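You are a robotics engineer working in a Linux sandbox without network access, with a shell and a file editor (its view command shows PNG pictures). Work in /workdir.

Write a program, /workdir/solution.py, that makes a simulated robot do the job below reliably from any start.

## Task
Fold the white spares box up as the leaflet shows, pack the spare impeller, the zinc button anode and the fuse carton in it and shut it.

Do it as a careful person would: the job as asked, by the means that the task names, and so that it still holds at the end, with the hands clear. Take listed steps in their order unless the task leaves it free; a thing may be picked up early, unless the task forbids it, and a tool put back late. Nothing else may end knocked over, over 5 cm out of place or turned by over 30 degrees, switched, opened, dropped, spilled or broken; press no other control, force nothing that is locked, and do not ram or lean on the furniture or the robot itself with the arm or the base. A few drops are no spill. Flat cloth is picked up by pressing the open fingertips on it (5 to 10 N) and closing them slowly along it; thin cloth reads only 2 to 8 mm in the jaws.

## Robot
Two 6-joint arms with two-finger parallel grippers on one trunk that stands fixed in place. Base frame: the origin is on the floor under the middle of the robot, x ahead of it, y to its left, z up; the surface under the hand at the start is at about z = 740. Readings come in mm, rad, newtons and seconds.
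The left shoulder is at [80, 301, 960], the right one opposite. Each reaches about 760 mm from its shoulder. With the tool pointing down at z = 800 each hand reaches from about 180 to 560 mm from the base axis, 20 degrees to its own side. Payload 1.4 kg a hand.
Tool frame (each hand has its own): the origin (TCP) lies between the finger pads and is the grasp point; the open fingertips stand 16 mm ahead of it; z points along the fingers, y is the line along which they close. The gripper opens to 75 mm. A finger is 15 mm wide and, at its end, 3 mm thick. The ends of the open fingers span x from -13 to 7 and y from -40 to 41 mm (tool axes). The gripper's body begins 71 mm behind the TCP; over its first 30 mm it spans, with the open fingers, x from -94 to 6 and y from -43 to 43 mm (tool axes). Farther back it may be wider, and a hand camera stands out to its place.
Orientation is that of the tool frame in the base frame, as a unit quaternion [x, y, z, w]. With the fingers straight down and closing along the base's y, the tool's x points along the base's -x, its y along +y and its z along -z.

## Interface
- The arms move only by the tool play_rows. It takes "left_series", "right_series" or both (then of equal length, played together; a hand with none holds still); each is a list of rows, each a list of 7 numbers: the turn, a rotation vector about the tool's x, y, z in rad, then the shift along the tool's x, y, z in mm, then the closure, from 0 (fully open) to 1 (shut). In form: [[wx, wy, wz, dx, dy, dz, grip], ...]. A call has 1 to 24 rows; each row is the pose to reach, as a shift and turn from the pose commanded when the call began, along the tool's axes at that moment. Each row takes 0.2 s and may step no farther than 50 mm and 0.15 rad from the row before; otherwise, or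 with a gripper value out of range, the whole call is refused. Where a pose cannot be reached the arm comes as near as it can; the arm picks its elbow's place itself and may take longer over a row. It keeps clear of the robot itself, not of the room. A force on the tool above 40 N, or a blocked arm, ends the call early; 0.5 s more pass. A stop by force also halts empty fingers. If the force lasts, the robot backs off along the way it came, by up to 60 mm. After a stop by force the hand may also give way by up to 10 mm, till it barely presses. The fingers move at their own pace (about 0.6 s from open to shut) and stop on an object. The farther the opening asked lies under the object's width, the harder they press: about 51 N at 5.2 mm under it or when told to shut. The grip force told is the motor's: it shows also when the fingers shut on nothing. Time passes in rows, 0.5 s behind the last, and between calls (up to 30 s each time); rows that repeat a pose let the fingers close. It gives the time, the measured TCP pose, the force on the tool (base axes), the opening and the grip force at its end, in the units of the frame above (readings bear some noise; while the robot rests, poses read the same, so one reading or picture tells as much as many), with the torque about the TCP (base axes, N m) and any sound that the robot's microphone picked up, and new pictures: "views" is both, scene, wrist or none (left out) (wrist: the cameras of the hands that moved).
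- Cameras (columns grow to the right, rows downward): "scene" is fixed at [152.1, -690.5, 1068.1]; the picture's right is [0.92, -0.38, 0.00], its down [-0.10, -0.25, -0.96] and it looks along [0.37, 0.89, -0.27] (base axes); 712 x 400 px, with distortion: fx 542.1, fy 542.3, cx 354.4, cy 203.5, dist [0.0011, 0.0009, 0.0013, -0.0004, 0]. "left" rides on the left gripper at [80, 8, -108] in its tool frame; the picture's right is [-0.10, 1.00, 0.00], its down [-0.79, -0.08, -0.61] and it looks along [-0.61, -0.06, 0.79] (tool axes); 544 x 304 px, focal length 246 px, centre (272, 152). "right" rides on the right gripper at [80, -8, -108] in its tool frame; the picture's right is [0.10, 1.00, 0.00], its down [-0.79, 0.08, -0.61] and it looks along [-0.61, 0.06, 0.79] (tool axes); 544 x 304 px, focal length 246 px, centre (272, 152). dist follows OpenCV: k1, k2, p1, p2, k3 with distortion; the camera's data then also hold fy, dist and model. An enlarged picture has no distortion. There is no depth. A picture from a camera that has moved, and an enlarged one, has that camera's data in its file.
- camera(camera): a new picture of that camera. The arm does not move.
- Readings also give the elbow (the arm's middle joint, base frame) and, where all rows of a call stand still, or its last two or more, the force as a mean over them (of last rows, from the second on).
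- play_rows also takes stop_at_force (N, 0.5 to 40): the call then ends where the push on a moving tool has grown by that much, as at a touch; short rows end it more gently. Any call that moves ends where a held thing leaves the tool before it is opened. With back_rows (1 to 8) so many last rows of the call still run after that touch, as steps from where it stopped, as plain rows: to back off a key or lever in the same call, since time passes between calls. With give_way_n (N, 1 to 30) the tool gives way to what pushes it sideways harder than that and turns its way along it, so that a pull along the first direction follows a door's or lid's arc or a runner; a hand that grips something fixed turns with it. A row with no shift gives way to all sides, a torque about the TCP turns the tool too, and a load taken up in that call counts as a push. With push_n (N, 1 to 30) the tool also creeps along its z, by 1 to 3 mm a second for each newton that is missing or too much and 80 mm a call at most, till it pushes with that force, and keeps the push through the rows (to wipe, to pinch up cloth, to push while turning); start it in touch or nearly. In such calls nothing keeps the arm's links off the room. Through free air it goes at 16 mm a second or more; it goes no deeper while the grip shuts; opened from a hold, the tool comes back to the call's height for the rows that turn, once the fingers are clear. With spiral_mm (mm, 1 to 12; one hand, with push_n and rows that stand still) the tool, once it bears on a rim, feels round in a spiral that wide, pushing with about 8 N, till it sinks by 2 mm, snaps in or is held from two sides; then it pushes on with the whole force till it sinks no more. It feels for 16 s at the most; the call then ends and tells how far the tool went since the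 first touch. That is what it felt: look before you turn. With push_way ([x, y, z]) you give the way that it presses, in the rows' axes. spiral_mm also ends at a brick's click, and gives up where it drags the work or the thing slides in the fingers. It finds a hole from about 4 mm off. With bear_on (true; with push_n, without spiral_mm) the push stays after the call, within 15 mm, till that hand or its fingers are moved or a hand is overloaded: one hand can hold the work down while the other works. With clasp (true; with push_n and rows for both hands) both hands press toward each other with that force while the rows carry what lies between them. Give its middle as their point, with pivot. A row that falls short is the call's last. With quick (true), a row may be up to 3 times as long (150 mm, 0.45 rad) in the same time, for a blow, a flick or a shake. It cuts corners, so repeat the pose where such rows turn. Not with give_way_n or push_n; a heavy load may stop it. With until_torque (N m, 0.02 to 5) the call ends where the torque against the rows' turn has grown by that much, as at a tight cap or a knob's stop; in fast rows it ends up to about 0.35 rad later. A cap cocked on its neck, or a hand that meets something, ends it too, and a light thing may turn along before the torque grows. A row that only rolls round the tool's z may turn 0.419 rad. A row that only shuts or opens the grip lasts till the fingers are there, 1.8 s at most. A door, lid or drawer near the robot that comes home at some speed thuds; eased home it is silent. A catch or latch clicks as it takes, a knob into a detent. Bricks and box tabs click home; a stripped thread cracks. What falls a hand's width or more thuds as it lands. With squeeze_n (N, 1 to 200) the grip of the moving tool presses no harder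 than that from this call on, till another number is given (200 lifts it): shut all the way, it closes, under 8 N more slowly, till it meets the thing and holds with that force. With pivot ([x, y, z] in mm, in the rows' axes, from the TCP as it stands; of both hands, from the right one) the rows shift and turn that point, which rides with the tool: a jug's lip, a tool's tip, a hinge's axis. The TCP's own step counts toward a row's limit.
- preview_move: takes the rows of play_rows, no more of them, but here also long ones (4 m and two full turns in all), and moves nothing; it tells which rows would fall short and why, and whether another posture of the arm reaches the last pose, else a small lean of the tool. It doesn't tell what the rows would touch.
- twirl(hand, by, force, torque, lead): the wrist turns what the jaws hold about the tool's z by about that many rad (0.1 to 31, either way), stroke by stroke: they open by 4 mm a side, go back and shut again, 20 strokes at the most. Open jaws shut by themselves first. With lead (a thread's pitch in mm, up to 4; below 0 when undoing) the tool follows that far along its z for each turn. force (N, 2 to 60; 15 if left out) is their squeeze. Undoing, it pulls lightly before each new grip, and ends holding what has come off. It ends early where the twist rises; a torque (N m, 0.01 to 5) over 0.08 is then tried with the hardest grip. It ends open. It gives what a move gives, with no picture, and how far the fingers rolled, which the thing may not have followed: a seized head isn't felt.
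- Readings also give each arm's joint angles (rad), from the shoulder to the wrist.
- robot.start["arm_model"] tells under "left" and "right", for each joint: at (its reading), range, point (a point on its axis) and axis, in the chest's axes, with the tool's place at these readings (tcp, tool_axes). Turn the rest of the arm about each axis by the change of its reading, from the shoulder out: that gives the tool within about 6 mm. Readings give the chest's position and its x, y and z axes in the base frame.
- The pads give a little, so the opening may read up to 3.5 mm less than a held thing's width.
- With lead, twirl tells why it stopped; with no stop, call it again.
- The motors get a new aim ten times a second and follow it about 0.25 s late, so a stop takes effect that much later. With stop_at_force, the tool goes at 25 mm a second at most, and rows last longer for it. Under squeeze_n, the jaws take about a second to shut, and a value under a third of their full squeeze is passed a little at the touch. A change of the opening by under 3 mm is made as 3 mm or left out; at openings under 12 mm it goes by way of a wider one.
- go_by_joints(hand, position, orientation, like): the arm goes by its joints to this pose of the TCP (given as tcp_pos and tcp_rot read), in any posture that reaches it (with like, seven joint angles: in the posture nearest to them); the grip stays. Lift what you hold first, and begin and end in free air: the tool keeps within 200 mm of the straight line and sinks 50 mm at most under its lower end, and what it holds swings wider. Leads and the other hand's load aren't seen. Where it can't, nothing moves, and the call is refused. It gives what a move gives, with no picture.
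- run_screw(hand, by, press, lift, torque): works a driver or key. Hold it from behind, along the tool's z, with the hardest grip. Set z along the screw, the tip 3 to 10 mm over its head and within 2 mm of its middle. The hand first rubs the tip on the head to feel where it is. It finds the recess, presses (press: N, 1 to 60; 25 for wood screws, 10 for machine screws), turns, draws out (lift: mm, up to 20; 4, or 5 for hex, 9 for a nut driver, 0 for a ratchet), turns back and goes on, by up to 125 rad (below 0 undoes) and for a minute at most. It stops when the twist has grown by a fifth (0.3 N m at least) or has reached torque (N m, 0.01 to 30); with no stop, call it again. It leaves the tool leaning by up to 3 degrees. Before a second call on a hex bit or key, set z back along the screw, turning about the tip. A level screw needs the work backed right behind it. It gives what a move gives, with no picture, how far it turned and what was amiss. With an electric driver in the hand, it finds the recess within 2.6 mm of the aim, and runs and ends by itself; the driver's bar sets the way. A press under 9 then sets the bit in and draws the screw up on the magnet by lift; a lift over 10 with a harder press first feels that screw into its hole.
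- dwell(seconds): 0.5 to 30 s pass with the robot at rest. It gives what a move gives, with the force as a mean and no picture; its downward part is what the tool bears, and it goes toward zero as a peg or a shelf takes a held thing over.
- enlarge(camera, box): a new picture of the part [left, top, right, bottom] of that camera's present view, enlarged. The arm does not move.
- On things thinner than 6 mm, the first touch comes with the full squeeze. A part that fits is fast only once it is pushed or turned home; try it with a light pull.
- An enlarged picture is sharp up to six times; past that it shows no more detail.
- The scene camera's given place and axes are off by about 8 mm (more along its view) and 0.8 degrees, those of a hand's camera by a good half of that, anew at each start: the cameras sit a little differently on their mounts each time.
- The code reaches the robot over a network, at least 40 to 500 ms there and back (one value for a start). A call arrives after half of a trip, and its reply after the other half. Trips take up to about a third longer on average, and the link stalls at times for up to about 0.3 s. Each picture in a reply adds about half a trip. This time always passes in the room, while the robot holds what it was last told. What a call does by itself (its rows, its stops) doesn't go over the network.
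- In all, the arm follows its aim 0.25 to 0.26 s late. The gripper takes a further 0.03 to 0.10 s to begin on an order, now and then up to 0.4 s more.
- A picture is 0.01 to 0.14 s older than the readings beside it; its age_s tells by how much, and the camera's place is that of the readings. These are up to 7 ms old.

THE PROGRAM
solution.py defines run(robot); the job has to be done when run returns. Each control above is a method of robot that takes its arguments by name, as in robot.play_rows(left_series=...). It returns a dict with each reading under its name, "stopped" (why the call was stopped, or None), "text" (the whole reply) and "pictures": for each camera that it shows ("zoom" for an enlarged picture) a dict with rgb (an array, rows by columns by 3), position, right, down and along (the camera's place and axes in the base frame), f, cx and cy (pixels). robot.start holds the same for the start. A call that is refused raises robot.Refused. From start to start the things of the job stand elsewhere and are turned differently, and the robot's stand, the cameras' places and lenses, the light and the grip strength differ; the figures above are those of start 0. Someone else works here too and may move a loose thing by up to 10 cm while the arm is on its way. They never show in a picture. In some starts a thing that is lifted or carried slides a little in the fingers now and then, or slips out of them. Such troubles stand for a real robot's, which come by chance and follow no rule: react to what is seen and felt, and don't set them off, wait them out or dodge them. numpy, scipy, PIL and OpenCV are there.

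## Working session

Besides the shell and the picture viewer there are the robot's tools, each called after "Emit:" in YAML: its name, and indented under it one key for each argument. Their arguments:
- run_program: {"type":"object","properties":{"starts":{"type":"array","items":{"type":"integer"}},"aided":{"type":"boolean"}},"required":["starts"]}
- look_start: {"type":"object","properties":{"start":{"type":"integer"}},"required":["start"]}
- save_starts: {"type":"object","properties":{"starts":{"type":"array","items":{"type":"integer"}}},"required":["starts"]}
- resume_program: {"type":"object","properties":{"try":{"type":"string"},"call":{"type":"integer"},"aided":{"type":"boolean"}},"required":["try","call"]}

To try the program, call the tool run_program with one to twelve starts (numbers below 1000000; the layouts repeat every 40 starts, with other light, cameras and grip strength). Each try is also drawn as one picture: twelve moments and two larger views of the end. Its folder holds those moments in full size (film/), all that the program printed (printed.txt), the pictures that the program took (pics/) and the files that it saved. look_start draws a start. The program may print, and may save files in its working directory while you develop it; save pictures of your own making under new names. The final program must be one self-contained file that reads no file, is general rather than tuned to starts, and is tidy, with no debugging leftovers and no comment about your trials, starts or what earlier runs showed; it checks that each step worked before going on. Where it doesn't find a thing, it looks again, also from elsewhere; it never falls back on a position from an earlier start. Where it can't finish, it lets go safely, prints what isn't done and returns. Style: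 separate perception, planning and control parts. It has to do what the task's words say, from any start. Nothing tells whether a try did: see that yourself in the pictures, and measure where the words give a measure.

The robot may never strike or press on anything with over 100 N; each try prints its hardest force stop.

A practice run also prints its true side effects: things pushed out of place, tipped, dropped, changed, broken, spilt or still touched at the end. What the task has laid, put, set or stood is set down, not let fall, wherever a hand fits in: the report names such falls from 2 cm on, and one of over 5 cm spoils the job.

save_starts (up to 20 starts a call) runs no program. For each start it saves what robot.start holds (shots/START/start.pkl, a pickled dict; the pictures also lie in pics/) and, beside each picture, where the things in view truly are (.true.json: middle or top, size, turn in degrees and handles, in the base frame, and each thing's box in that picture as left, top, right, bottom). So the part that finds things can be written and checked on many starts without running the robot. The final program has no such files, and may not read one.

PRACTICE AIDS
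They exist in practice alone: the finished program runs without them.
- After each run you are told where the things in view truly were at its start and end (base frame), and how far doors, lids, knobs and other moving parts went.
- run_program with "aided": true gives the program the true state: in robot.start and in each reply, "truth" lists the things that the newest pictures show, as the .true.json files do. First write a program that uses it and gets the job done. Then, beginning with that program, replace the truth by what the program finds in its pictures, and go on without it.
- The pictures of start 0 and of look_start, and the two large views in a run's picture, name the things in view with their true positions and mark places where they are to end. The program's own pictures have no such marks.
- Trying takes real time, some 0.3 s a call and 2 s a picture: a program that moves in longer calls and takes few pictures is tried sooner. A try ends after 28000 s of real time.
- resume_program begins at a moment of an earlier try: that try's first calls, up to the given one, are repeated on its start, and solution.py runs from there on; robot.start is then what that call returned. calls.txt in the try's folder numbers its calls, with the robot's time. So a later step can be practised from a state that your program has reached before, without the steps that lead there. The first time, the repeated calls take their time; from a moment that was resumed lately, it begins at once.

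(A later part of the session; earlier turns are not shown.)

Emit:
run_program:
  starts: [143,144,145,146,147,150,151,152,153,154,155,157]
  aided: true

```text
start 143: the program ran to its end; ended at 1238 s after 441 calls; force stops 0; side effects: none; picture: runs/086_start143/film.png
truly, at the start (base frame, mm): white spares box middle [527.0, 37.0, 741.0], turned 157.0 degrees; spare impeller middle [525.0, 357.0, 751.0], turned -77.0 degrees; white spares box inside top [527.0, 36.0, 743.0], turned 157.0 degrees; zinc button anode middle [721.0, 238.0, 750.0], turned -2.0 degrees; fuse carton middle [510.0, -398.0, 750.0], turned 57.0 degrees; white spares box right front ear middle [453.0, 179.0, 741.0], turned to -0.0 degrees (shut 90.0, open 0.0); white spares box right side middle [414.0, 85.0, 741.0], turned to 0.0 degrees (shut 90.0, open 0.0); white spares box right lid wing middle [345.0, -108.0, 741.0], turned to 0.0 degrees (shut 90.0, open 0.0); white spares box right back ear middle [374.0, -10.0, 741.0], turned to 0.0 degrees (shut 90.0, open 0.0); white spares box front wall middle [567.0, 132.0, 741.0], turned to -0.0 degrees (shut 90.0, open 0.0); white spares box lid middle [450.0, -149.0, 741.0], turned to 0.0 degrees (shut 90.0, open 0.0); white spares box wall top middle [579.0, 160.0, 741.0], turned to -0.0 degrees (shut 90.0, open 0.0); white spares box lid flap middle [414.0, -235.0, 741.0], turned to 0.0 degrees (shut 90.0, open 0.0); white spares box inner wall middle [590.0, 187.0, 741.0], turned to -0.0 degrees (shut 90.0, open 0.0); white spares box back wall middle [488.0, -58.0, 741.0], turned to -0.0 degrees (shut 90.0, open 0.0); white spares box left lid wing middle [552.0, -195.0, 741.0], turned to 0.0 degrees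 (shut 90.0, open 0.0)
truly, at the end (base frame, mm): white spares box middle [422.0, 124.0, 741.0], turned -173.0 degrees; spare impeller middle [379.0, 150.0, 754.0], turned -144.0 degrees; white spares box inside top [422.0, 123.0, 743.0], turned -173.0 degrees; zinc button anode middle [721.0, 238.0, 750.0], turned -2.0 degrees; fuse carton middle [510.0, -398.0, 750.0], turned 57.0 degrees; white spares box left side middle [518.0, 137.0, 768.0], turned to 89.2 degrees (shut 90.0, open 0.0); white spares box wall top middle [413.0, 197.0, 795.0], turned to 88.2 degrees (shut 90.0, open 0.0); white spares box inner wall middle [413.0, 194.0, 769.0], turned to 91.0 degrees (shut 90.0, open 0.0); white spares box left back ear middle [498.0, 59.0, 768.0], turned to 87.2 degrees (shut 90.0, open 0.0); white spares box left lid wing middle [535.0, -39.0, 824.0], turned to 90.0 degrees (shut 90.0, open 0.0); white spares box back wall middle [434.0, 26.0, 755.0], turned to 30.5 degrees (shut 90.0, open 0.0); white spares box right side middle [326.0, 112.0, 768.0], turned to 89.2 degrees (shut 90.0, open 0.0); white spares box right back ear middle [364.0, 42.0, 768.0], turned to 86.9 degrees (shut 90.0, open 0.0); white spares box lid middle [445.0, -58.0, 805.0], turned to 0.5 degrees (shut 90.0, open 0.0); box leaflet middle [870.0, -34.0, 873.0], turned -84.0 degrees; white spares box lid flap middle [452.0, -113.0, 864.0], turned to 72.7 degrees (shut 90.0, open 0.0)
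truly, parts that move: white spares box right front ear turns from 90 (shut) to 0 (open) degrees: -0 at the start, -29.6 to 145.8 on the way, 89.6 at the end; white spares box right side turns from 90 (shut) to 0 (open) degrees: 0 at the start, 0 to 147 on the way, 89.2 at the end; white spares box right lid wing turns from 90 (shut) to 0 (open) degrees: 0 at the start, 0 to 149.4 on the way, 89.1 at the end; white spares box right back ear turns from 90 (shut) to 0 (open) degrees: 0 at the start, -28.2 to 146 on the way, 86.9 at the end; white spares box front wall turns from 90 (shut) to 0 (open) degrees: -0 at the start, -0.1 to 90.5 on the way, 89.5 at the end; white spares box lid turns from 90 (shut) to 0 (open) degrees: 0 at the start, -1.2 to 12.9 on the way, 0.5 at the end; white spares box wall top turns from 90 (shut) to 0 (open) degrees: -0 at the start, -0 to 98.3 on the way, 88.2 at the end; white spares box lid flap turns from 90 (shut) to 0 (open) degrees: 0 at the start, -20.2 to 122.5 on the way, 72.7 at the end
FAILED pack the anode 441 Trouble('the anode is out of reach')

start 144: the program ran to its end; ended at 1449 s after 532 calls; force stops 1, the hardest at 40 N; side effects: none; picture: runs/086_start144/film.png
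truly, at the start (base frame, mm): white spares box middle [506.0, 249.0, 741.0], turned 159.0 degrees; spare impeller middle [529.0, 576.0, 751.0], turned 9.0 degrees; white spares box inside top [506.0, 248.0, 743.0], turned 159.0 degrees; zinc button anode middle [667.0, 449.0, 750.0], turned 61.0 degrees; fuse carton middle [597.0, -87.0, 750.0], turned -154.0 degrees; white spares box right side middle [392.0, 294.0, 741.0], turned to 0.0 degrees (shut 90.0, open 0.0); white spares box right lid wing middle [327.0, 99.0, 741.0], turned to 0.0 degrees (shut 90.0, open 0.0); white spares box right front ear middle [429.0, 389.0, 741.0], turned to -0.0 degrees (shut 90.0, open 0.0); white spares box lid flap middle [399.0, -25.0, 741.0], turned to 0.0 degrees (shut 90.0, open 0.0); white spares box lid middle [433.0, 62.0, 741.0], turned to 0.0 degrees (shut 90.0, open 0.0); white spares box right back ear middle [354.0, 198.0, 741.0], turned to 0.0 degrees (shut 90.0, open 0.0); white spares box front wall middle [544.0, 345.0, 741.0], turned to -0.0 degrees (shut 90.0, open 0.0); white spares box wall top middle [555.0, 373.0, 741.0], turned to -0.0 degrees (shut 90.0, open 0.0); white spares box back wall middle [469.0, 153.0, 741.0], turned to -0.0 degrees (shut 90.0, open 0.0); white spares box inner wall middle [565.0, 401.0, 741.0], turned to -0.0 degrees (shut 90.0, open 0.0); white spares box left lid wing middle [536.0, 18.0, 741.0], turned to 0.0 degrees (shut 90.0, open 0.0)
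truly, at the end (base frame, mm): white spares box middle [414.0, 105.0, 741.0], turned -174.0 degrees; white spares box wall top middle [406.0, 178.0, 795.0], turned to 88.2 degrees (shut 90.0, open 0.0)
truly, parts that move: white spares box right side turns from 90 (shut) to 0 (open) degrees: 0 at the start, 0 to 148.5 on the way, 89.3 at the end; white spares box right lid wing turns from 90 (shut) to 0 (open) degrees: 0 at the start, 0 to 150 on the way, 89.2 at the end; white spares box right front ear turns from 90 (shut) to 0 (open) degrees: -0 at the start, -36 to 145.2 on the way, 89.6 at the end; white spares box lid flap turns from 90 (shut) to 0 (open) degrees: 0 at the start, -14.6 to 122.5 on the way, 88.4 at the end; white spares box lid turns from 90 (shut) to 0 (open) degrees: 0 at the start, -0.3 to 91.2 on the way, 91.2 at the end; white spares box right back ear turns from 90 (shut) to 0 (open) degrees: 0 at the start, -35.2 to 145.1 on the way, 89.4 at the end; white spares box front wall turns from 90 (shut) to 0 (open) degrees: -0 at the start, -0.1 to 90.5 on the way, 89.5 at the end; white spares box wall top turns from 90 (shut) to 0 (open) degrees: -0 at the start, -0 to 98.3 on the way, 88.2 at the end
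A try failed, as stopped in row 3 (left hand): the force on the tool passed its limit at 40 N (the readings are from after the stop); the commanded pose is now the measured one
ALL DONE 531

start 145: the program ran to its end; ended at 1626 s after 514 calls; force stops 0; side effects: none; picture: runs/086_start145/film.png
truly, at the start (base frame, mm): white spares box middle [406.0, 219.0, 741.0], turned -169.0 degrees; spare impeller middle [317.0, 478.0, 751.0], turned 135.0 degrees; white spares box inside top [406.0, 218.0, 743.0], turned -169.0 degrees; zinc button anode middle [456.0, 499.0, 750.0], turned -137.0 degrees; fuse carton middle [408.0, -232.0, 750.0], turned 104.0 degrees; white spares box right lid wing middle [334.0, -2.0, 741.0], turned to 0.0 degrees (shut 90.0, open 0.0); white spares box right back ear middle [304.0, 96.0, 741.0], turned to 0.0 degrees (shut 90.0, open 0.0); white spares box lid middle [443.0, 22.0, 741.0], turned to 0.0 degrees (shut 90.0, open 0.0); white spares box right side middle [285.0, 197.0, 741.0], turned to 0.0 degrees (shut 90.0, open 0.0); white spares box back wall middle [425.0, 118.0, 741.0], turned to -0.0 degrees (shut 90.0, open 0.0); white spares box lid flap middle [461.0, -70.0, 741.0], turned to 0.0 degrees (shut 90.0, open 0.0); white spares box right front ear middle [266.0, 297.0, 741.0], turned to -0.0 degrees (shut 90.0, open 0.0); white spares box left lid wing middle [554.0, 39.0, 741.0], turned to 0.0 degrees (shut 90.0, open 0.0); white spares box left back ear middle [546.0, 142.0, 741.0], turned to 0.0 degrees (shut 90.0, open 0.0); white spares box inner wall middle [376.0, 379.0, 741.0], turned to -0.0 degrees (shut 90.0, open 0.0); white spares box front wall middle [387.0, 321.0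, 741.0], turned to -0.0 degrees (shut 90.0, open 0.0)
truly, at the end (base frame, mm): white spares box wall top middle [406.0, 175.0, 795.0], turned to 87.8 degrees (shut 90.0, open 0.0)
truly, parts that move: white spares box right lid wing turns from 90 (shut) to 0 (open) degrees: 0 at the start, 0 to 149.8 on the way, 89.2 at the end; white spares box right back ear turns from 90 (shut) to 0 (open) degrees: 0 at the start, -29 to 145.4 on the way, 89.4 at the end; white spares box lid turns from 90 (shut) to 0 (open) degrees: 0 at the start, -0.3 to 91.3 on the way, 91.3 at the end; white spares box right side turns from 90 (shut) to 0 (open) degrees: 0 at the start, 0 to 147.1 on the way, 89.3 at the end; white spares box back wall turns from 90 (shut) to 0 (open) degrees: -0 at the start, -0.8 to 90.5 on the way, 87.5 at the end; white spares box lid flap turns from 90 (shut) to 0 (open) degrees: 0 at the start, -16.9 to 122.3 on the way, 88.3 at the end; white spares box right front ear turns from 90 (shut) to 0 (open) degrees: -0 at the start, -30.2 to 145.4 on the way, 89.6 at the end; white spares box left lid wing turns from 90 (shut) to 0 (open) degrees: 0 at the start, -0.1 to 150 on the way, 89.2 at the end
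ALL DONE 513

start 146: the program ran to its end; ended at 1524 s after 532 calls; force stops 0; side effects: none; picture: runs/086_start146/film.png
truly, at the start (base frame, mm): white spares box middle [457.0, 136.0, 741.0], turned -156.0 degrees; spare impeller middle [646.0, 432.0, 751.0], turned -143.0 degrees; zinc button anode middle [412.0, 430.0, 750.0], turned -24.0 degrees; fuse carton middle [348.0, -158.0, 750.0], turned 151.0 degrees; white spares box right back ear middle [385.0, -7.0, 741.0], turned to 0.0 degrees (shut 90.0, open 0.0); white spares box inner wall middle [392.0, 285.0, 741.0], turned to -0.0 degrees (shut 90.0, open 0.0); white spares box wall top middle [404.0, 258.0, 741.0], turned to -0.0 degrees (shut 90.0, open 0.0); white spares box right side middle [344.0, 86.0, 741.0], turned to 0.0 degrees (shut 90.0, open 0.0); white spares box right front ear middle [303.0, 180.0, 741.0], turned to -0.0 degrees (shut 90.0, open 0.0); white spares box front wall middle [416.0, 230.0, 741.0], turned to -0.0 degrees (shut 90.0, open 0.0); white spares box right lid wing middle [436.0, -97.0, 741.0], turned to 0.0 degrees (shut 90.0, open 0.0); white spares box back wall middle [498.0, 41.0, 741.0], turned to -0.0 degrees (shut 90.0, open 0.0); white spares box left front ear middle [529.0, 279.0, 741.0], turned to -0.0 degrees (shut 90.0, open 0.0); white spares box lid middle [538.0, -49.0, 741.0], turned to 0.0 degrees (shut 90.0, open 0.0); white spares box lid flap middle [575.0, -134.0, 741.0], turned to 0.0 degrees (shut 90.0, open 0.0); white spares box left side middle [570.0, 185.0, 741.0], turned to 0.0 degrees (shut 90.0, open 0.0)
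truly, at the end (base frame, mm): white spares box wall top middle [401.0, 193.0, 795.0], turned to 87.0 degrees (shut 90.0, open 0.0); white spares box front wall middle [401.0, 196.0, 768.0], turned to 89.5 degrees (shut 90.0, open 0.0); white spares box lid flap middle [402.0, 184.0, 779.0], turned to 89.3 degrees (shut 90.0, open 0.0); white spares box inner wall middle [402.0, 189.0, 769.0], turned to 92.2 degrees (shut 90.0, open 0.0)
truly, parts that move: white spares box right back ear turns from 90 (shut) to 0 (open) degrees: 0 at the start, -25.4 to 145.3 on the way, 89.4 at the end; white spares box inner wall turns from 90 (shut) to 0 (open) degrees: -0 at the start, -0 to 110.9 on the way, 92.2 at the end; white spares box wall top turns from 90 (shut) to 0 (open) degrees: -0 at the start, -0 to 98.2 on the way, 87 at the end; white spares box right side turns from 90 (shut) to 0 (open) degrees: 0 at the start, 0 to 145.4 on the way, 89.3 at the end; white spares box right front ear turns from 90 (shut) to 0 (open) degrees: -0 at the start, -26.5 to 145.6 on the way, 89.6 at the end; white spares box front wall turns from 90 (shut) to 0 (open) degrees: -0 at the start, -0.1 to 90.5 on the way, 89.5 at the end; white spares box right lid wing turns from 90 (shut) to 0 (open) degrees: 0 at the start, 0 to 149.8 on the way, 89.3 at the end; white spares box back wall turns from 90 (shut) to 0 (open) degrees: -0 at the start, -0.7 to 90.5 on the way, 87.4 at the end
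ALL DONE 530

start 147: the program ran to its end; ended at 1431 s after 510 calls; force stops 0; side effects: none; picture: runs/086_start147/film.png
truly, at the start (base frame, mm): white spares box middle [395.0, 159.0, 741.0], turned 172.0 degrees; spare impeller middle [533.0, 408.0, 751.0], turned 21.0 degrees; white spares box inside top [394.0, 158.0, 743.0], turned 172.0 degrees; zinc button anode middle [434.0, 401.0, 750.0], turned -89.0 degrees; fuse carton middle [305.0, -253.0, 750.0], turned 48.0 degrees; white spares box right lid wing middle [254.0, -27.0, 741.0], turned to 0.0 degrees (shut 90.0, open 0.0); white spares box right back ear middle [258.0, 76.0, 741.0], turned to 0.0 degrees (shut 90.0, open 0.0); white spares box lid middle [365.0, -40.0, 741.0], turned to 0.0 degrees (shut 90.0, open 0.0); white spares box inner wall middle [418.0, 320.0, 741.0], turned to -0.0 degrees (shut 90.0, open 0.0); white spares box back wall middle [380.0, 57.0, 741.0], turned to -0.0 degrees (shut 90.0, open 0.0); white spares box lid flap middle [352.0, -132.0, 741.0], turned to 0.0 degrees (shut 90.0, open 0.0); white spares box wall top middle [414.0, 291.0, 741.0], turned to -0.0 degrees (shut 90.0, open 0.0); white spares box right front ear middle [288.0, 279.0, 741.0], turned to -0.0 degrees (shut 90.0, open 0.0); white spares box front wall middle [410.0, 262.0, 741.0], turned to -0.0 degrees (shut 90.0, open 0.0); white spares box right side middle [273.0, 177.0, 741.0], turned to 0.0 degrees (shut 90.0, open 0.0); white spares box left lid wing middle [476.0, -59.0, 741.0], turned to 0.0 degrees (shut 90.0, open 0.0)
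truly, at the end (base frame, mm): white spares box middle [414.0, 99.0, 741.0], turned -174.0 degrees; white spares box wall top middle [405.0, 173.0, 795.0], turned to 88.4 degrees (shut 90.0, open 0.0)
truly, parts that move: white spares box right lid wing turns from 90 (shut) to 0 (open) degrees: 0 at the start, 0 to 149.6 on the way, 88.9 at the end; white spares box right back ear turns from 90 (shut) to 0 (open) degrees: 0 at the start, -27.9 to 146.2 on the way, 89.4 at the end; white spares box lid turns from 90 (shut) to 0 (open) degrees: 0 at the start, -0.4 to 91.2 on the way, 91.2 at the end; white spares box inner wall turns from 90 (shut) to 0 (open) degrees: -0 at the start, -0 to 110.7 on the way, 90.8 at the end; white spares box back wall turns from 90 (shut) to 0 (open) degrees: -0 at the start, -0.6 to 90.5 on the way, 87.5 at the end; white spares box lid flap turns from 90 (shut) to 0 (open) degrees: 0 at the start, -18.4 to 122.3 on the way, 88.4 at the end; white spares box wall top turns from 90 (shut) to 0 (open) degrees: -0 at the start, -0 to 98.2 on the way, 88.4 at the end; white spares box right front ear turns from 90 (shut) to 0 (open) degrees: -0 at the start, -27.9 to 144.9 on the way, 89.6 at the end
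ALL DONE 509

start 150: the program ran to its end; ended at 1504 s after 521 calls; force stops 1, the hardest at 40 N; side effects: none; picture: runs/086_start150/film.png
truly, at the start (base frame, mm): white spares box middle [421.0, 84.0, 741.0], turned -165.0 degrees; spare impeller middle [551.0, 377.0, 751.0], turned 107.0 degrees; white spares box inside top [421.0, 82.0, 743.0], turned -165.0 degrees; zinc button anode middle [309.0, 287.0, 750.0], turned 75.0 degrees; fuse carton middle [573.0, -365.0, 750.0], turned 155.0 degrees; white spares box right back ear middle [327.0, -46.0, 741.0], turned to 0.0 degrees (shut 90.0, open 0.0); white spares box inner wall middle [380.0, 241.0, 741.0], turned to -0.0 degrees (shut 90.0, open 0.0); white spares box wall top middle [387.0, 213.0, 741.0], turned to -0.0 degrees (shut 90.0, open 0.0); white spares box front wall middle [395.0, 184.0, 741.0], turned to -0.0 degrees (shut 90.0, open 0.0); white spares box right front ear middle [276.0, 152.0, 741.0], turned to -0.0 degrees (shut 90.0, open 0.0); white spares box right side middle [301.0, 53.0, 741.0], turned to 0.0 degrees (shut 90.0, open 0.0); white spares box right lid wing middle [363.0, -142.0, 741.0], turned to 0.0 degrees (shut 90.0, open 0.0); white spares box back wall middle [446.0, -16.0, 741.0], turned to -0.0 degrees (shut 90.0, open 0.0); white spares box left front ear middle [514.0, 214.0, 741.0], turned to -0.0 degrees (shut 90.0, open 0.0); white spares box lid middle [471.0, -111.0, 741.0], turned to 0.0 degrees (shut 90.0, open 0.0); white spares box left side middle [540.0, 115.0, 741.0], turned to 0.0 degrees (shut 90.0, open 0.0)
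truly, at the end (base frame, mm): 
truly, parts that move: white spares box right back ear turns from 90 (shut) to 0 (open) degrees: 0 at the start, -30.4 to 145.6 on the way, 89.4 at the end; white spares box inner wall turns from 90 (shut) to 0 (open) degrees: -0 at the start, -0 to 108.9 on the way, 88.8 at the end; white spares box wall top turns from 90 (shut) to 0 (open) degrees: -0 at the start, -0 to 98 on the way, 90.5 at the end; white spares box front wall turns from 90 (shut) to 0 (open) degrees: -0 at the start, -0.1 to 90.5 on the way, 89.5 at the end; white spares box right front ear turns from 90 (shut) to 0 (open) degrees: -0 at the start, -31.5 to 144.5 on the way, 89.6 at the end; white spares box right side turns from 90 (shut) to 0 (open) degrees: 0 at the start, 0 to 147.4 on the way, 89.4 at the end; white spares box right lid wing turns from 90 (shut) to 0 (open) degrees: 0 at the start, 0 to 149.5 on the way, 88.9 at the end; white spares box back wall turns from 90 (shut) to 0 (open) degrees: -0 at the start, -1 to 90.5 on the way, 87.5 at the end
A try failed, as stopped in row 11 (left hand): the force on the tool passed its limit at 40 N (the readings are from after the stop); the commanded pose is now the measured one
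ALL DONE 520

start 151: the program ran to its end; ended at 1485 s after 527 calls; force stops 0; side effects: none; picture: runs/086_start151/film.png
truly, at the start (base frame, mm): white spares box middle [327.0, 205.0, 741.0], turned 166.0 degrees; spare impeller middle [289.0, 479.0, 751.0], turned 30.0 degrees; white spares box inside top [327.0, 204.0, 743.0], turned 166.0 degrees; zinc button anode middle [372.0, 413.0, 750.0], turned -89.0 degrees; fuse carton middle [383.0, -241.0, 750.0], turned 134.0 degrees; white spares box lid middle [280.0, 10.0, 741.0], turned to 0.0 degrees (shut 90.0, open 0.0); white spares box back wall middle [303.0, 105.0, 741.0], turned to -0.0 degrees (shut 90.0, open 0.0); white spares box right lid wing middle [170.0, 33.0, 741.0], turned to 0.0 degrees (shut 90.0, open 0.0); white spares box lid flap middle [258.0, -81.0, 741.0], turned to 0.0 degrees (shut 90.0, open 0.0); white spares box left lid wing middle [388.0, -20.0, 741.0], turned to 0.0 degrees (shut 90.0, open 0.0); white spares box right back ear middle [184.0, 135.0, 741.0], turned to 0.0 degrees (shut 90.0, open 0.0); white spares box left back ear middle [423.0, 77.0, 741.0], turned to 0.0 degrees (shut 90.0, open 0.0); white spares box inner wall middle [366.0, 363.0, 741.0], turned to -0.0 degrees (shut 90.0, open 0.0); white spares box wall top middle [359.0, 335.0, 741.0], turned to -0.0 degrees (shut 90.0, open 0.0); white spares box front wall middle [352.0, 306.0, 741.0], turned to -0.0 degrees (shut 90.0, open 0.0); white spares box right front ear middle [232.0, 334.0, 741.0], turned to -0.0 degrees (shut 90.0, open 0.0)
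truly, at the end (base frame, mm): white spares box wall top middle [410.0, 178.0, 795.0], turned to 87.9 degrees (shut 90.0, open 0.0)
truly, parts that move: white spares box lid turns from 90 (shut) to 0 (open) degrees: 0 at the start, -0.2 to 91.9 on the way, 91.9 at the end; white spares box back wall turns from 90 (shut) to 0 (open) degrees: -0 at the start, -1.1 to 90.5 on the way, 87.6 at the end; white spares box right lid wing turns from 90 (shut) to 0 (open) degrees: 0 at the start, 0 to 150.3 on the way, 89.4 at the end; white spares box lid flap turns from 90 (shut) to 0 (open) degrees: 0 at the start, -13.1 to 120.9 on the way, 87.8 at the end; white spares box left lid wing turns from 90 (shut) to 0 (open) degrees: 0 at the start, -0.9 to 148.7 on the way, 88.7 at the end; white spares box right back ear turns from 90 (shut) to 0 (open) degrees: 0 at the start, -27.9 to 146 on the way, 89.4 at the end; white spares box left back ear turns from 90 (shut) to 0 (open) degrees: 0 at the start, -25.2 to 146.2 on the way, 89.4 at the end; white spares box inner wall turns from 90 (shut) to 0 (open) degrees: -0 at the start, -0 to 110.2 on the way, 91.3 at the end
ALL DONE 526

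start 152: the program ran to its end; ended at 1462 s after 534 calls; force stops 0; side effects: none; picture: runs/086_start152/film.png
truly, at the start (base frame, mm): white spares box middle [339.0, 78.0, 741.0], turned -146.0 degrees; spare impeller middle [330.0, 428.0, 751.0], turned -97.0 degrees; white spares box inside top [340.0, 77.0, 743.0], turned -146.0 degrees; zinc button anode middle [533.0, 167.0, 750.0], turned -131.0 degrees; fuse carton middle [398.0, -443.0, 750.0], turned -22.0 degrees; white spares box right back ear middle [295.0, -76.0, 741.0], turned to 0.0 degrees (shut 90.0, open 0.0); white spares box right side middle [237.0, 9.0, 741.0], turned to 0.0 degrees (shut 90.0, open 0.0); white spares box front wall middle [281.0, 164.0, 741.0], turned to -0.0 degrees (shut 90.0, open 0.0); white spares box wall top middle [264.0, 188.0, 741.0], turned to -0.0 degrees (shut 90.0, open 0.0); white spares box inner wall middle [248.0, 213.0, 741.0], turned to -0.0 degrees (shut 90.0, open 0.0); white spares box back wall middle [397.0, -8.0, 741.0], turned to -0.0 degrees (shut 90.0, open 0.0); white spares box right lid wing middle [361.0, -154.0, 741.0], turned to 0.0 degrees (shut 90.0, open 0.0); white spares box left front ear middle [384.0, 232.0, 741.0], turned to -0.0 degrees (shut 90.0, open 0.0); white spares box right front ear middle [180.0, 94.0, 741.0], turned to -0.0 degrees (shut 90.0, open 0.0); white spares box left side middle [441.0, 147.0, 741.0], turned to 0.0 degrees (shut 90.0, open 0.0); white spares box lid middle [452.0, -89.0, 741.0], turned to 0.0 degrees (shut 90.0, open 0.0)
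truly, at the end (base frame, mm): white spares box middle [413.0, 123.0, 741.0], turned -173.0 degrees; white spares box wall top middle [405.0, 196.0, 795.0], turned to 87.9 degrees (shut 90.0, open 0.0)
truly, parts that move: white spares box right back ear turns from 90 (shut) to 0 (open) degrees: 0 at the start, -27.9 to 145.7 on the way, 89.4 at the end; white spares box right side turns from 90 (shut) to 0 (open) degrees: 0 at the start, 0 to 146.8 on the way, 89.3 at the end; white spares box front wall turns from 90 (shut) to 0 (open) degrees: -0 at the start, -0.1 to 90.5 on the way, 89.5 at the end; white spares box wall top turns from 90 (shut) to 0 (open) degrees: -0 at the start, -0 to 98.2 on the way, 87.9 at the end; white spares box inner wall turns from 90 (shut) to 0 (open) degrees: -0 at the start, -0 to 109.8 on the way, 91.3 at the end; white spares box back wall turns from 90 (shut) to 0 (open) degrees: -0 at the start, -0.6 to 90.5 on the way, 87.5 at the end; white spares box right lid wing turns from 90 (shut) to 0 (open) degrees: 0 at the start, 0 to 151.6 on the way, 89.8 at the end; white spares box left front ear turns from 90 (shut) to 0 (open) degrees: -0 at the start, -27.9 to 145.7 on the way, 89.6 at the end
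A try failed, as the left jaws read 0.0 mm where they should hold card
ALL DONE 533

start 153: the program ran to its end; ended at 1310 s after 448 calls; force stops 0; side effects: none; picture: runs/086_start153/film.png
truly, at the start (base frame, mm): white spares box middle [422.0, 195.0, 741.0], turned 176.0 degrees; spare impeller middle [339.0, 499.0, 751.0], turned -95.0 degrees; white spares box inside top [422.0, 193.0, 743.0], turned 176.0 degrees; zinc button anode middle [663.0, 465.0, 750.0], turned 50.0 degrees; fuse carton middle [398.0, -371.0, 750.0], turned 124.0 degrees; white spares box right front ear middle [306.0, 305.0, 741.0], turned to -0.0 degrees (shut 90.0, open 0.0); white spares box right lid wing middle [296.0, -2.0, 741.0], turned to 0.0 degrees (shut 90.0, open 0.0); white spares box right back ear middle [292.0, 101.0, 741.0], turned to 0.0 degrees (shut 90.0, open 0.0); white spares box right side middle [299.0, 203.0, 741.0], turned to 0.0 degrees (shut 90.0, open 0.0); white spares box front wall middle [429.0, 298.0, 741.0], turned to -0.0 degrees (shut 90.0, open 0.0); white spares box wall top middle [431.0, 328.0, 741.0], turned to -0.0 degrees (shut 90.0, open 0.0); white spares box lid middle [409.0, -6.0, 741.0], turned to 0.0 degrees (shut 90.0, open 0.0); white spares box inner wall middle [433.0, 357.0, 741.0], turned to -0.0 degrees (shut 90.0, open 0.0); white spares box back wall middle [415.0, 92.0, 741.0], turned to -0.0 degrees (shut 90.0, open 0.0); white spares box lid flap middle [402.0, -99.0, 741.0], turned to 0.0 degrees (shut 90.0, open 0.0); white spares box left lid wing middle [520.0, -17.0, 741.0], turned to 0.0 degrees (shut 90.0, open 0.0)
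truly, at the end (base frame, mm): white spares box middle [399.0, 123.0, 741.0], turned -174.0 degrees; zinc button anode middle [706.0, 480.0, 750.0], turned 39.0 degrees; fuse carton middle [499.0, -377.0, 750.0], turned 170.0 degrees; filter box middle [890.0, 600.0, 795.0], turned -86.0 degrees; white spares box front wall middle [391.0, 199.0, 768.0], turned to 89.5 degrees (shut 90.0, open 0.0); white spares box left side middle [495.0, 133.0, 768.0], turned to 89.2 degrees (shut 90.0, open 0.0)
truly, parts that move: white spares box right front ear turns from 90 (shut) to 0 (open) degrees: -0 at the start, -46.8 to 145.4 on the way, 89.6 at the end; white spares box right lid wing turns from 90 (shut) to 0 (open) degrees: 0 at the start, 0 to 150.3 on the way, 89.7 at the end; white spares box right back ear turns from 90 (shut) to 0 (open) degrees: 0 at the start, -46.4 to 145.7 on the way, 86.7 at the end; white spares box right side turns from 90 (shut) to 0 (open) degrees: 0 at the start, 0 to 151.4 on the way, 89.8 at the end; white spares box front wall turns from 90 (shut) to 0 (open) degrees: -0 at the start, -0.1 to 90.5 on the way, 89.5 at the end; white spares box wall top turns from 90 (shut) to 0 (open) degrees: -0 at the start, -0 to 98.3 on the way, 89.1 at the end; white spares box lid turns from 90 (shut) to 0 (open) degrees: 0 at the start, -0.3 to 13.7 on the way, 3.9 at the end; white spares box inner wall turns from 90 (shut) to 0 (open) degrees: -0 at the start, -0.1 to 109 on the way, 90.1 at the end
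A try failed, as the anode is not in the jaws
A try failed, as the anode is not in the jaws
FAILED pack the anode 448 Trouble('the anode is out of reach')

start 154: the program ran to its end; ended at 345 s after 162 calls; force stops 0; side effects: none; picture: runs/086_start154/film.png
truly, at the start (base frame, mm): white spares box middle [480.0, 103.0, 741.0], turned 157.0 degrees; spare impeller middle [503.0, 462.0, 751.0], turned -174.0 degrees; white spares box inside top [480.0, 101.0, 743.0], turned 157.0 degrees; zinc button anode middle [541.0, 367.0, 750.0], turned -130.0 degrees; fuse carton middle [597.0, -127.0, 750.0], turned 11.0 degrees; white spares box right lid wing middle [298.0, -43.0, 741.0], turned to 0.0 degrees (shut 90.0, open 0.0); white spares box right back ear middle [327.0, 55.0, 741.0], turned to 0.0 degrees (shut 90.0, open 0.0); white spares box lid middle [403.0, -83.0, 741.0], turned to 0.0 degrees (shut 90.0, open 0.0); white spares box lid flap middle [367.0, -169.0, 741.0], turned to 0.0 degrees (shut 90.0, open 0.0); white spares box back wall middle [441.0, 7.0, 741.0], turned to -0.0 degrees (shut 90.0, open 0.0); white spares box right side middle [367.0, 150.0, 741.0], turned to 0.0 degrees (shut 90.0, open 0.0); white spares box left lid wing middle [505.0, -129.0, 741.0], turned to 0.0 degrees (shut 90.0, open 0.0); white spares box left back ear middle [554.0, -39.0, 741.0], turned to 0.0 degrees (shut 90.0, open 0.0); white spares box right front ear middle [407.0, 245.0, 741.0], turned to -0.0 degrees (shut 90.0, open 0.0); white spares box left side middle [594.0, 55.0, 741.0], turned to 0.0 degrees (shut 90.0, open 0.0); white spares box front wall middle [520.0, 198.0, 741.0], turned to -0.0 degrees (shut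 90.0, open 0.0)
truly, at the end (base frame, mm): white spares box middle [480.0, 103.0, 741.0], turned 157.0 degrees; spare impeller middle [503.0, 462.0, 751.0], turned -174.0 degrees; white spares box inside top [480.0, 101.0, 743.0], turned 157.0 degrees; zinc button anode middle [541.0, 367.0, 750.0], turned -130.0 degrees; fuse carton middle [597.0, -127.0, 750.0], turned 11.0 degrees; white spares box lid middle [403.0, -83.0, 741.0], turned to 0.0 degrees (shut 90.0, open 0.0); white spares box right lid wing middle [298.0, -43.0, 741.0], turned to 0.0 degrees (shut 90.0, open 0.0); white spares box lid flap middle [367.0, -169.0, 741.0], turned to 0.0 degrees (shut 90.0, open 0.0); white spares box back wall middle [441.0, 7.0, 741.0], turned to -0.0 degrees (shut 90.0, open 0.0); white spares box right back ear middle [327.0, 55.0, 741.0], turned to 0.0 degrees (shut 90.0, open 0.0); white spares box left lid wing middle [505.0, -129.0, 741.0], turned to 0.0 degrees (shut 90.0, open 0.0); white spares box left back ear middle [554.0, -39.0, 741.0], turned to 0.0 degrees (shut 90.0, open 0.0); white spares box right side middle [367.0, 150.0, 741.0], turned to 0.0 degrees (shut 90.0, open 0.0); white spares box left side middle [594.0, 55.0, 741.0], turned to 0.0 degrees (shut 90.0, open 0.0); white spares box front wall middle [520.0, 198.0, 741.0], turned to -0.0 degrees (shut 90.0, open 0.0); white spares box right front ear middle [407.0, 245.0, 741.0], turned to -0.0 degrees (shut 90.0, open 0.0)
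truly, parts that move: white spares box right lid wing turns from 90 (shut) to 0 (open) degrees: 0 at the start, 0 to 0 on the way, 0 at the end; white spares box right back ear turns from 90 (shut) to 0 (open) degrees: 0 at the start, 0 to 0 on the way, 0 at the end; white spares box lid turns from 90 (shut) to 0 (open) degrees: 0 at the start, 0 to 0 on the way, 0 at the end; white spares box lid flap turns from 90 (shut) to 0 (open) degrees: 0 at the start, 0 to 0 on the way, 0 at the end; white spares box back wall turns from 90 (shut) to 0 (open) degrees: -0 at the start, -0 to -0 on the way, -0 at the end; white spares box right side turns from 90 (shut) to 0 (open) degrees: 0 at the start, 0 to 0 on the way, 0 at the end; white spares box left lid wing turns from 90 (shut) to 0 (open) degrees: 0 at the start, 0 to 0 on the way, 0 at the end; white spares box left back ear turns from 90 (shut) to 0 (open) degrees: 0 at the start, 0 to 0 on the way, 0 at the end
A try failed, as the left camera cannot make out the flat box
A try failed, as the left camera cannot make out the flat box
A try failed, as the left camera cannot make out the flat box
A try failed, as the left camera cannot make out the flat box
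FAILED look over the table 162 Trouble('all tries have failed')

start 155: the program ran to its end; ended at 1444 s after 523 calls; force stops 0; side effects: none; picture: runs/086_start155/film.png
truly, at the start (base frame, mm): white spares box middle [354.0, 55.0, 741.0], turned -178.0 degrees; spare impeller middle [314.0, 360.0, 751.0], turned 137.0 degrees; white spares box inside top [354.0, 53.0, 743.0], turned -178.0 degrees; zinc button anode middle [408.0, 293.0, 750.0], turned 128.0 degrees; fuse carton middle [422.0, -425.0, 750.0], turned 141.0 degrees; white spares box inner wall middle [348.0, 217.0, 741.0], turned to -0.0 degrees (shut 90.0, open 0.0); white spares box wall top middle [349.0, 188.0, 741.0], turned to -0.0 degrees (shut 90.0, open 0.0); white spares box back wall middle [357.0, -48.0, 741.0], turned to -0.0 degrees (shut 90.0, open 0.0); white spares box lid middle [361.0, -146.0, 741.0], turned to 0.0 degrees (shut 90.0, open 0.0); white spares box front wall middle [350.0, 158.0, 741.0], turned to -0.0 degrees (shut 90.0, open 0.0); white spares box right lid wing middle [248.0, -153.0, 741.0], turned to 0.0 degrees (shut 90.0, open 0.0); white spares box right back ear middle [234.0, -52.0, 741.0], turned to 0.0 degrees (shut 90.0, open 0.0); white spares box right front ear middle [227.0, 153.0, 741.0], turned to -0.0 degrees (shut 90.0, open 0.0); white spares box lid flap middle [364.0, -240.0, 741.0], turned to 0.0 degrees (shut 90.0, open 0.0); white spares box left lid wing middle [473.0, -146.0, 741.0], turned to 0.0 degrees (shut 90.0, open 0.0); white spares box left front ear middle [473.0, 162.0, 741.0], turned to -0.0 degrees (shut 90.0, open 0.0)
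truly, at the end (base frame, mm): white spares box wall top middle [413.0, 179.0, 795.0], turned to 88.8 degrees (shut 90.0, open 0.0)
truly, parts that move: white spares box inner wall turns from 90 (shut) to 0 (open) degrees: -0 at the start, -0 to 110.6 on the way, 90.5 at the end; white spares box wall top turns from 90 (shut) to 0 (open) degrees: -0 at the start, -0 to 98.1 on the way, 88.8 at the end; white spares box back wall turns from 90 (shut) to 0 (open) degrees: -0 at the start, -0.4 to 90.5 on the way, 87.6 at the end; white spares box lid turns from 90 (shut) to 0 (open) degrees: 0 at the start, -0.4 to 91.7 on the way, 91.7 at the end; white spares box front wall turns from 90 (shut) to 0 (open) degrees: -0 at the start, -0.1 to 90.5 on the way, 89.5 at the end; white spares box right lid wing turns from 90 (shut) to 0 (open) degrees: 0 at the start, 0 to 150.2 on the way, 89.4 at the end; white spares box right back ear turns from 90 (shut) to 0 (open) degrees: 0 at the start, -27.9 to 145.2 on the way, 89.4 at the end; white spares box right front ear turns from 90 (shut) to 0 (open) degrees: -0 at the start, -28.9 to 145.8 on the way, 89.6 at the end
ALL DONE 522

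start 157: the program ran to its end; ended at 1502 s after 519 calls; force stops 0; side effects: none; picture: runs/086_start157/film.png
truly, at the start (base frame, mm): white spares box middle [454.0, -30.0, 741.0], turned -143.0 degrees; spare impeller middle [611.0, 333.0, 751.0], turned 112.0 degrees; white spares box inside top [455.0, -31.0, 743.0], turned -143.0 degrees; zinc button anode middle [618.0, 234.0, 750.0], turned -72.0 degrees; fuse carton middle [448.0, -363.0, 750.0], turned -159.0 degrees; white spares box right side middle [355.0, -103.0, 741.0], turned to 0.0 degrees (shut 90.0, open 0.0); white spares box right front ear middle [294.0, -21.0, 741.0], turned to -0.0 degrees (shut 90.0, open 0.0); white spares box right back ear middle [416.0, -186.0, 741.0], turned to 0.0 degrees (shut 90.0, open 0.0); white spares box front wall middle [393.0, 53.0, 741.0], turned to -0.0 degrees (shut 90.0, open 0.0); white spares box back wall middle [516.0, -113.0, 741.0], turned to -0.0 degrees (shut 90.0, open 0.0); white spares box wall top middle [375.0, 77.0, 741.0], turned to -0.0 degrees (shut 90.0, open 0.0); white spares box right lid wing middle [486.0, -261.0, 741.0], turned to 0.0 degrees (shut 90.0, open 0.0); white spares box inner wall middle [357.0, 101.0, 741.0], turned to -0.0 degrees (shut 90.0, open 0.0); white spares box lid middle [574.0, -192.0, 741.0], turned to 0.0 degrees (shut 90.0, open 0.0); white spares box left side middle [553.0, 43.0, 741.0], turned to 0.0 degrees (shut 90.0, open 0.0); white spares box left front ear middle [492.0, 126.0, 741.0], turned to -0.0 degrees (shut 90.0, open 0.0)
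truly, at the end (base frame, mm): white spares box wall top middle [389.0, 198.0, 795.0], turned to 88.5 degrees (shut 90.0, open 0.0); white spares box front wall middle [389.0, 201.0, 768.0], turned to 89.5 degrees (shut 90.0, open 0.0); white spares box lid flap middle [390.0, 190.0, 774.0], turned to 88.0 degrees (shut 90.0, open 0.0); white spares box inner wall middle [390.0, 194.0, 769.0], turned to 90.8 degrees (shut 90.0, open 0.0)
truly, parts that move: white spares box right side turns from 90 (shut) to 0 (open) degrees: 0 at the start, 0 to 147 on the way, 89.3 at the end; white spares box right front ear turns from 90 (shut) to 0 (open) degrees: -0 at the start, -30 to 145.4 on the way, 89.6 at the end; white spares box right back ear turns from 90 (shut) to 0 (open) degrees: 0 at the start, -28.5 to 145.7 on the way, 89.4 at the end; white spares box front wall turns from 90 (shut) to 0 (open) degrees: -0 at the start, -0.1 to 90.5 on the way, 89.5 at the end; white spares box back wall turns from 90 (shut) to 0 (open) degrees: -0 at the start, -0.6 to 90.5 on the way, 87.5 at the end; white spares box wall top turns from 90 (shut) to 0 (open) degrees: -0 at the start, -0 to 98.3 on the way, 88.5 at the end; white spares box right lid wing turns from 90 (shut) to 0 (open) degrees: 0 at the start, 0 to 148.5 on the way, 88.5 at the end; white spares box inner wall turns from 90 (shut) to 0 (open) degrees: -0 at the start, -0 to 109.9 on the way, 90.8 at the end
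ALL DONE 518
```

```bash
cd /workdir; for d in runs/086_*; do awk -v d=$d '/^STAGE/{st=$2} /PRINT A try/{print d,"stage",st,$0}' $d/log.txt | cut -c1-150; done; sed -n '/STAGE 17/,$p' runs/086_start153/log.txt | cut -c1-200 | head -30; head -12 runs/086_start154/log.txt | cut -c1-200; sed -n 75,240p src/e_planc.py
```

```text
runs/086_start144 stage 1   PRINT A try failed, as stopped in row 3 (left hand): the force on the tool passed its limit at 40 N (the readings are from
runs/086_start150 stage 11   PRINT A try failed, as stopped in row 11 (left hand): the force on the tool passed its limit at 40 N (the readings are fr
runs/086_start152 stage 3   PRINT A try failed, as the left jaws read 0.0 mm where they should hold card
runs/086_start153 stage 17   PRINT A try failed, as the anode is not in the jaws
runs/086_start153 stage 17   PRINT A try failed, as the anode is not in the jaws
runs/086_start154 stage 0   PRINT A try failed, as the left camera cannot make out the flat box
runs/086_start154 stage 0   PRINT A try failed, as the left camera cannot make out the flat box
runs/086_start154 stage 0   PRINT A try failed, as the left camera cannot make out the flat box
runs/086_start154 stage 0   PRINT A try failed, as the left camera cannot make out the flat box
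STAGE 17 pack the anode call 417 clock 1247 14:56:48
  spares 419 l anode(662,466,0.0) err[-4.4  2.3]
  spares 423 l anode(658,464,0.0) err[-8.4  0.8]
   TEXT 426 stopped in row 2 (left hand): the held thing left the tool; the commanded pose is now the measured one
  PRINT A try failed, as the anode is not in the jaws
  look 433 l1 (401,120,-175.3) mis 1.07 d0.7  [3s] err(-0.6,2.1,-1.2) 
  spares 435 l anode(680,472,0.0) err[-7.9  1.3]
  spares 438 l anode(678,468,0.0) err[-9.9 -2.7]
  PRINT A try failed, as the anode is not in the jaws
  look 444 l1 (400,120,-174.7) mis 0.89 d0.8  [2s] err(0.3,1.9,-0.5) 
  spares 446 l anode(701,480,0.0) err[-7.9  1.9]
  grasp anode 446 None
  spares 448 l anode(702,478,0.0) err[-7.4 -0.1]
  grasp anode 448 None
  PRINT FAILED pack the anode 448 Trouble('the anode is out of reach')
FAILED pack the anode  File "solution.py", line 2839, in run
    log(f"STAGE {k} {what} call {r.calls} clock {job.arms.reply['clock']:.0f} {time.strftime('%H:%M:%S')}"); job.persist(action,TRIES)
                                                                                                             ~~~~~~~~~~~^^^^^^^^^^^^^^
  File "solution.py", line 2453, in persist
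    return action(again)
  File "solution.py", line 2667, in <lambda>
    yield f"pack the {name}", lambda again, name=name: name in self.packed or self.pack(name)
                                                                              ~~~~~~~~~^^^^^^
  File "solution.py", line 2594, in pack
    self.set_aside(name, self.sites["shut"].footprint())
    ~~~~~~~~~~~~~~^^^^^^^^^^^^^^^^^^^^^^^^^^^^^^^^^^^^^^
  File "solution.py", line 2584, in set_aside
    raise Trouble(f"the {name} is out of reach")
sol.Trouble: the anode is out of reach

STAGE 0 look over the table call 0 clock 0 14:42:04
  PRINT A try failed, as the left camera cannot make out the flat box
  PRINT A try failed, as the left camera cannot make out the flat box
  PRINT A try failed, as the left camera cannot make out the flat box
  PRINT A try failed, as the left camera cannot make out the flat box
  PRINT FAILED look over the table 162 Trouble('all tries have failed')
FAILED look over the table Traceback (most recent call last):
  File "solution.py", line 2839, in run
    log(f"STAGE {k} {what} call {r.calls} clock {job.arms.reply['clock']:.0f} {time.strftime('%H:%M:%S')}"); job.persist(action,TRIES)
                                                                                                             ~~~~~~~~~~~^^^^^^^^^^^^^^
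  File "solution.py", line 2456, in persist
    raise Trouble("all tries have failed")

    def will_do(self, place, earlier_tries):
        return self.rate(place) > min(self.score - 3, 6) - 1.5 * earlier_tries

    def footprint(self):
        """The points near the table that the box and the hands take up."""
        points = np.vstack([self.body, *(carry(T, np.vstack(hand_points(width))[::5]) for _, T, width in self.poses)])
        return carry(self.place, points[points[:, 2] < 40])


def plan_sites(box, models):
    """Rehearse the whole job and find a place for each group of steps."""
    rehearsal = copy.copy(box)
    rehearsal.angles, sites = dict(box.angles), collections.defaultdict(lambda: Site(box, models))

    def rehearse(site, script):
        sites[site].add(rehearsal, script)
        rehearsal.angles.update(script.result)

    for step in procedure(box):
        rehearse(step.site, holding(rehearsal, step.holder))
        rehearse(step.site, step.plan(rehearsal, 0))
        if "inner" in step.ranges:
            rehearse(step.site, press_wall_top(rehearsal))
    for plan in (stop_in_front, crease_lid, straddle_lid, leave_stop, tuck_flap, onto_lid):
        rehearse("shut", plan(rehearsal))
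    place = box.place
    for site in sites.values():
        place = site.choose(place)
    return dict(sites)


def pitched(azimuth, pitch):
    """A tool pointing down, with its camera toward the azimuth and its top leant that way."""
    return turn(Z, azimuth) @ turn(Y, pitch) @ axes(-Z, X)


def slack(box, model, T, width, other=None, touching=()):
    """The least room that a pose near the table leaves, beyond the margins."""
    room = np.degrees(model.joints_for(T)[1])
    if room < 2:
        return 4 * (room - 2) - 20
    panels = {name: (P, 0.0) for name, P in panel_poses(box.place, box.angles).items() if name not in touching}
    found = box.clearances(model.hand, T, width, panels, other)
    return min(4 * (room - 2), *(c + 8 * (name in panels or name == "spares") for name, c in found.items() if name != "table"))


def drag(box, models, target, force=12.0):
    """Scripts in which both hands press on flat card and slide it toward the target (if they can), and where it should get to."""
    spots = {box.front_hand: (("front", 103), ("inner", 160), ("floor", 45), ("floor", -10)),
             box.lid_hand: (("lid", -205), ("back", -103), ("floor", -45), ("lid", -250))}
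    flat = [name for name, P in panel_poses(box.place, box.angles).items() if P[2, 2] > 0.998]
    travel = np.linalg.norm(carry(target, BLANK_RIM[0]) - carry(box.place, BLANK_RIM[0]), axis=1).max()

    def press(hand, part, others):
        """The hand's poses along the way, if there are any."""
        options = itertools.product(range(4), (0, -55, 55), (0, 15, 28, 40), (0, 45, -45, 90, -90))
        for k, u, pitch, azimuth in sorted(options, key=lambda o: np.abs(o) @ (20, 0.2, 0.5, 0.1)):
            panel, v = spots[hand][k]
            point = carry(inverse(box.place), box.spot(u, v, CARD))
            points = np.array([carry(blend(box.place, target, s), point) for s in np.linspace(0, part, 4 + int(part * travel / 6))])
            rot = pitched(azimuth_of(arm_base(hand) - points.mean(0)) + azimuth, pitch)
            way = [placed(rot, (6 * (pitch > 0), 0, 16), p) for p in points]
            if panel in flat and box.table.inset(points).min() > 15 and all(
                    slack(box, models[hand], way[i], 0, others and (others[i], 0), flat) > 0 for i in (0, -1, len(way) // 2)):
                return way
        return None

    for part in min(1.15, 230 / travel) * np.array([1, 0.6, 0.3]):
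        first = press(box.front_hand, part, None)
        second = first and press(box.lid_hand, part, first)
        if second:
            scripts = Script(box.front_hand), Script(box.lid_hand), Script(box.lid_hand)
            for script, way in zip(scripts, (first, second)):
                script.reach(shifted(way[0], 12 * Z), SHUT, 15)
            for script, aims, step, insist in (
                    (scripts[1], lambda way: [way[0], Aim(way[0], -force * Z)], 5, None),
                    (scripts[1], lambda way: [Aim(B, force * (0.35 * unit(B[:3, 3] - A[:3, 3] + 1e-3 * Z) - Z)) for A, B in zip(way, way[1:])], 9, SIDEWAYS),
                    (scripts[2], lambda way: [Aim(way[-1], -force * Z)] * 2 + [way[-1], shifted(way[-1], 25 * Z)], 8, None)):
                script.move(aims(second), step, aims(first), insist=insist)
            return scripts, blend(box.place, target, 0.87 * part)
    return (), box.place


# ----- Carrying the spares ------------------------------------------------------

HOVER = 65.0
Transfer = collections.namedtuple("Transfer", "name hand take put origin place")


def grasp_pose(at, azimuth, pitch):
    """The fingers on either side of a spare that stands at this point, just clear of what it stands on."""
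    T = placed(pitched(azimuth, pitch), (-3, 0, 8), at + 12 * Z)
    return shifted(T, (at[2] + 4 - carry(T, FINGER)[:, 2].min()) * Z)


def before_taking(T):
    return backed(T, HOVER)


def before_putting(T):
    return shifted(T, HOVER * Z)


def plan_transfer(box, models, name, place, target, along=None, hands=HANDS):
    """The easiest way to carry a spare to a point, with the hand's camera along a given line if need be; or None."""
    found = []
    for hand, pitch in itertools.product(hands, (0, 10, 20, 30, 41, -12, -20, -28)):
        def easiest(at, azimuths, width, above):
            rated = []
            for azimuth, cost in azimuths:
                T = grasp_pose(at, azimuth, pitch)
                room = min(slack(box, models[hand], A, width, touching=["floor"]) for A in (T, above(T)))
                if room > 0:
                    rated.append((cost - 3 * min(room, 6), azimuth))
            return min(rated, default=None)

        def any_way(at):
            return [(azimuth_of(arm_base(hand) - at) + a, 0.1 * abs(a)) for a in (0, 25, -25, 50, -50, 75, -75, 100, -100)]

        def lined_up(yaw, skews):
            return [(yaw + flip + a, abs(a)) for flip in (0, 180) for a in skews]

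        at = place[:3, 3]
        take = easiest(at, lined_up(yaw_of(place), (0, 12, -12, 24, -24)) if name == "carton" else any_way(at), OPENING, before_taking)
        put = take and easiest(target, any_way(target) if along is None else
                               lined_up(azimuth_of(along), [0] if name == "carton" else (0, 20, -20)), SPARES[name].width + 10, before_putting)
        if put:
            found.append((max(0.5 * pitch, -2 * pitch) + take[0] + put[0], Transfer(name, hand, grasp_pose(at, take[1], pitch), grasp_pose(target, put[1], pitch),
                                                                   place, pose(turn(Z, put[1]), target))))
    return min(found, key=lambda f: f[0])[1] if found else None


def followed(transfer, place):
    """The transfer for a spare that lies a little off the place that it was planned for, or None if that is too far."""
    shift, twist = place[:3, 3] - transfer.origin[:3, 3], wrap(2 * (yaw_of(place) - yaw_of(transfer.origin))) / 2
    if np.linalg.norm(shift) > 15 or abs(twist) > 10:
        return None
    motion = shifted(about(transfer.origin[:3, 3], turn(Z, twist)), shift)
    return transfer._replace(take=motion @ transfer.take, origin=motion @ transfer.origin)


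def free_spots(box, bench, name, place, taken):
    """Bare points of the table, out of the way of the taken points and in easy reach, the handiest first."""
    radius, bare = SPARES[name].radius, (bench.share("table") > 0.5) | on_blank(carry(inverse(bench.blank), bench.points), 12)
    for other, at in {**box.spares, name: place}.items():
        bare |= spare_distance(other, at, bench.points.reshape(-1, 3)).reshape(bare.shape) < 25
    bare = cv2.blur(bare.astype(np.float32), (2 * int(radius / bench.CELL) + 3,) * 2) > 0.85
    points = bench.points[::4, ::4][bare[::4, ::4]]
    points = points[(box.table.inset(points) > radius + 10) & (leaflet_distance(box.leaflet, points) > radius + 25)]
    room = cdist(points[:, :2], taken[:, :2]).min(1) - radius - 25
    for at in box.spares.values():
        room = np.minimum(room, np.linalg.norm(points - at[:3, 3], axis=1) - radius - 85)
    reach = np.min([np.linalg.norm(points - arm_base(hand) * (1, 1, 0) - TABLE * Z, axis=1) for hand in HANDS], 0)
    cost = (np.maximum(np.abs(reach - 380) - 80, 0) + 0.2 * np.linalg.norm(points - place[:3, 3], axis=1)
            - np.minimum(room, 40) - np.minimum(box.table.inset(points) - radius, 50))
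    return points[room > 0][np.argsort(cost[room > 0])]
```

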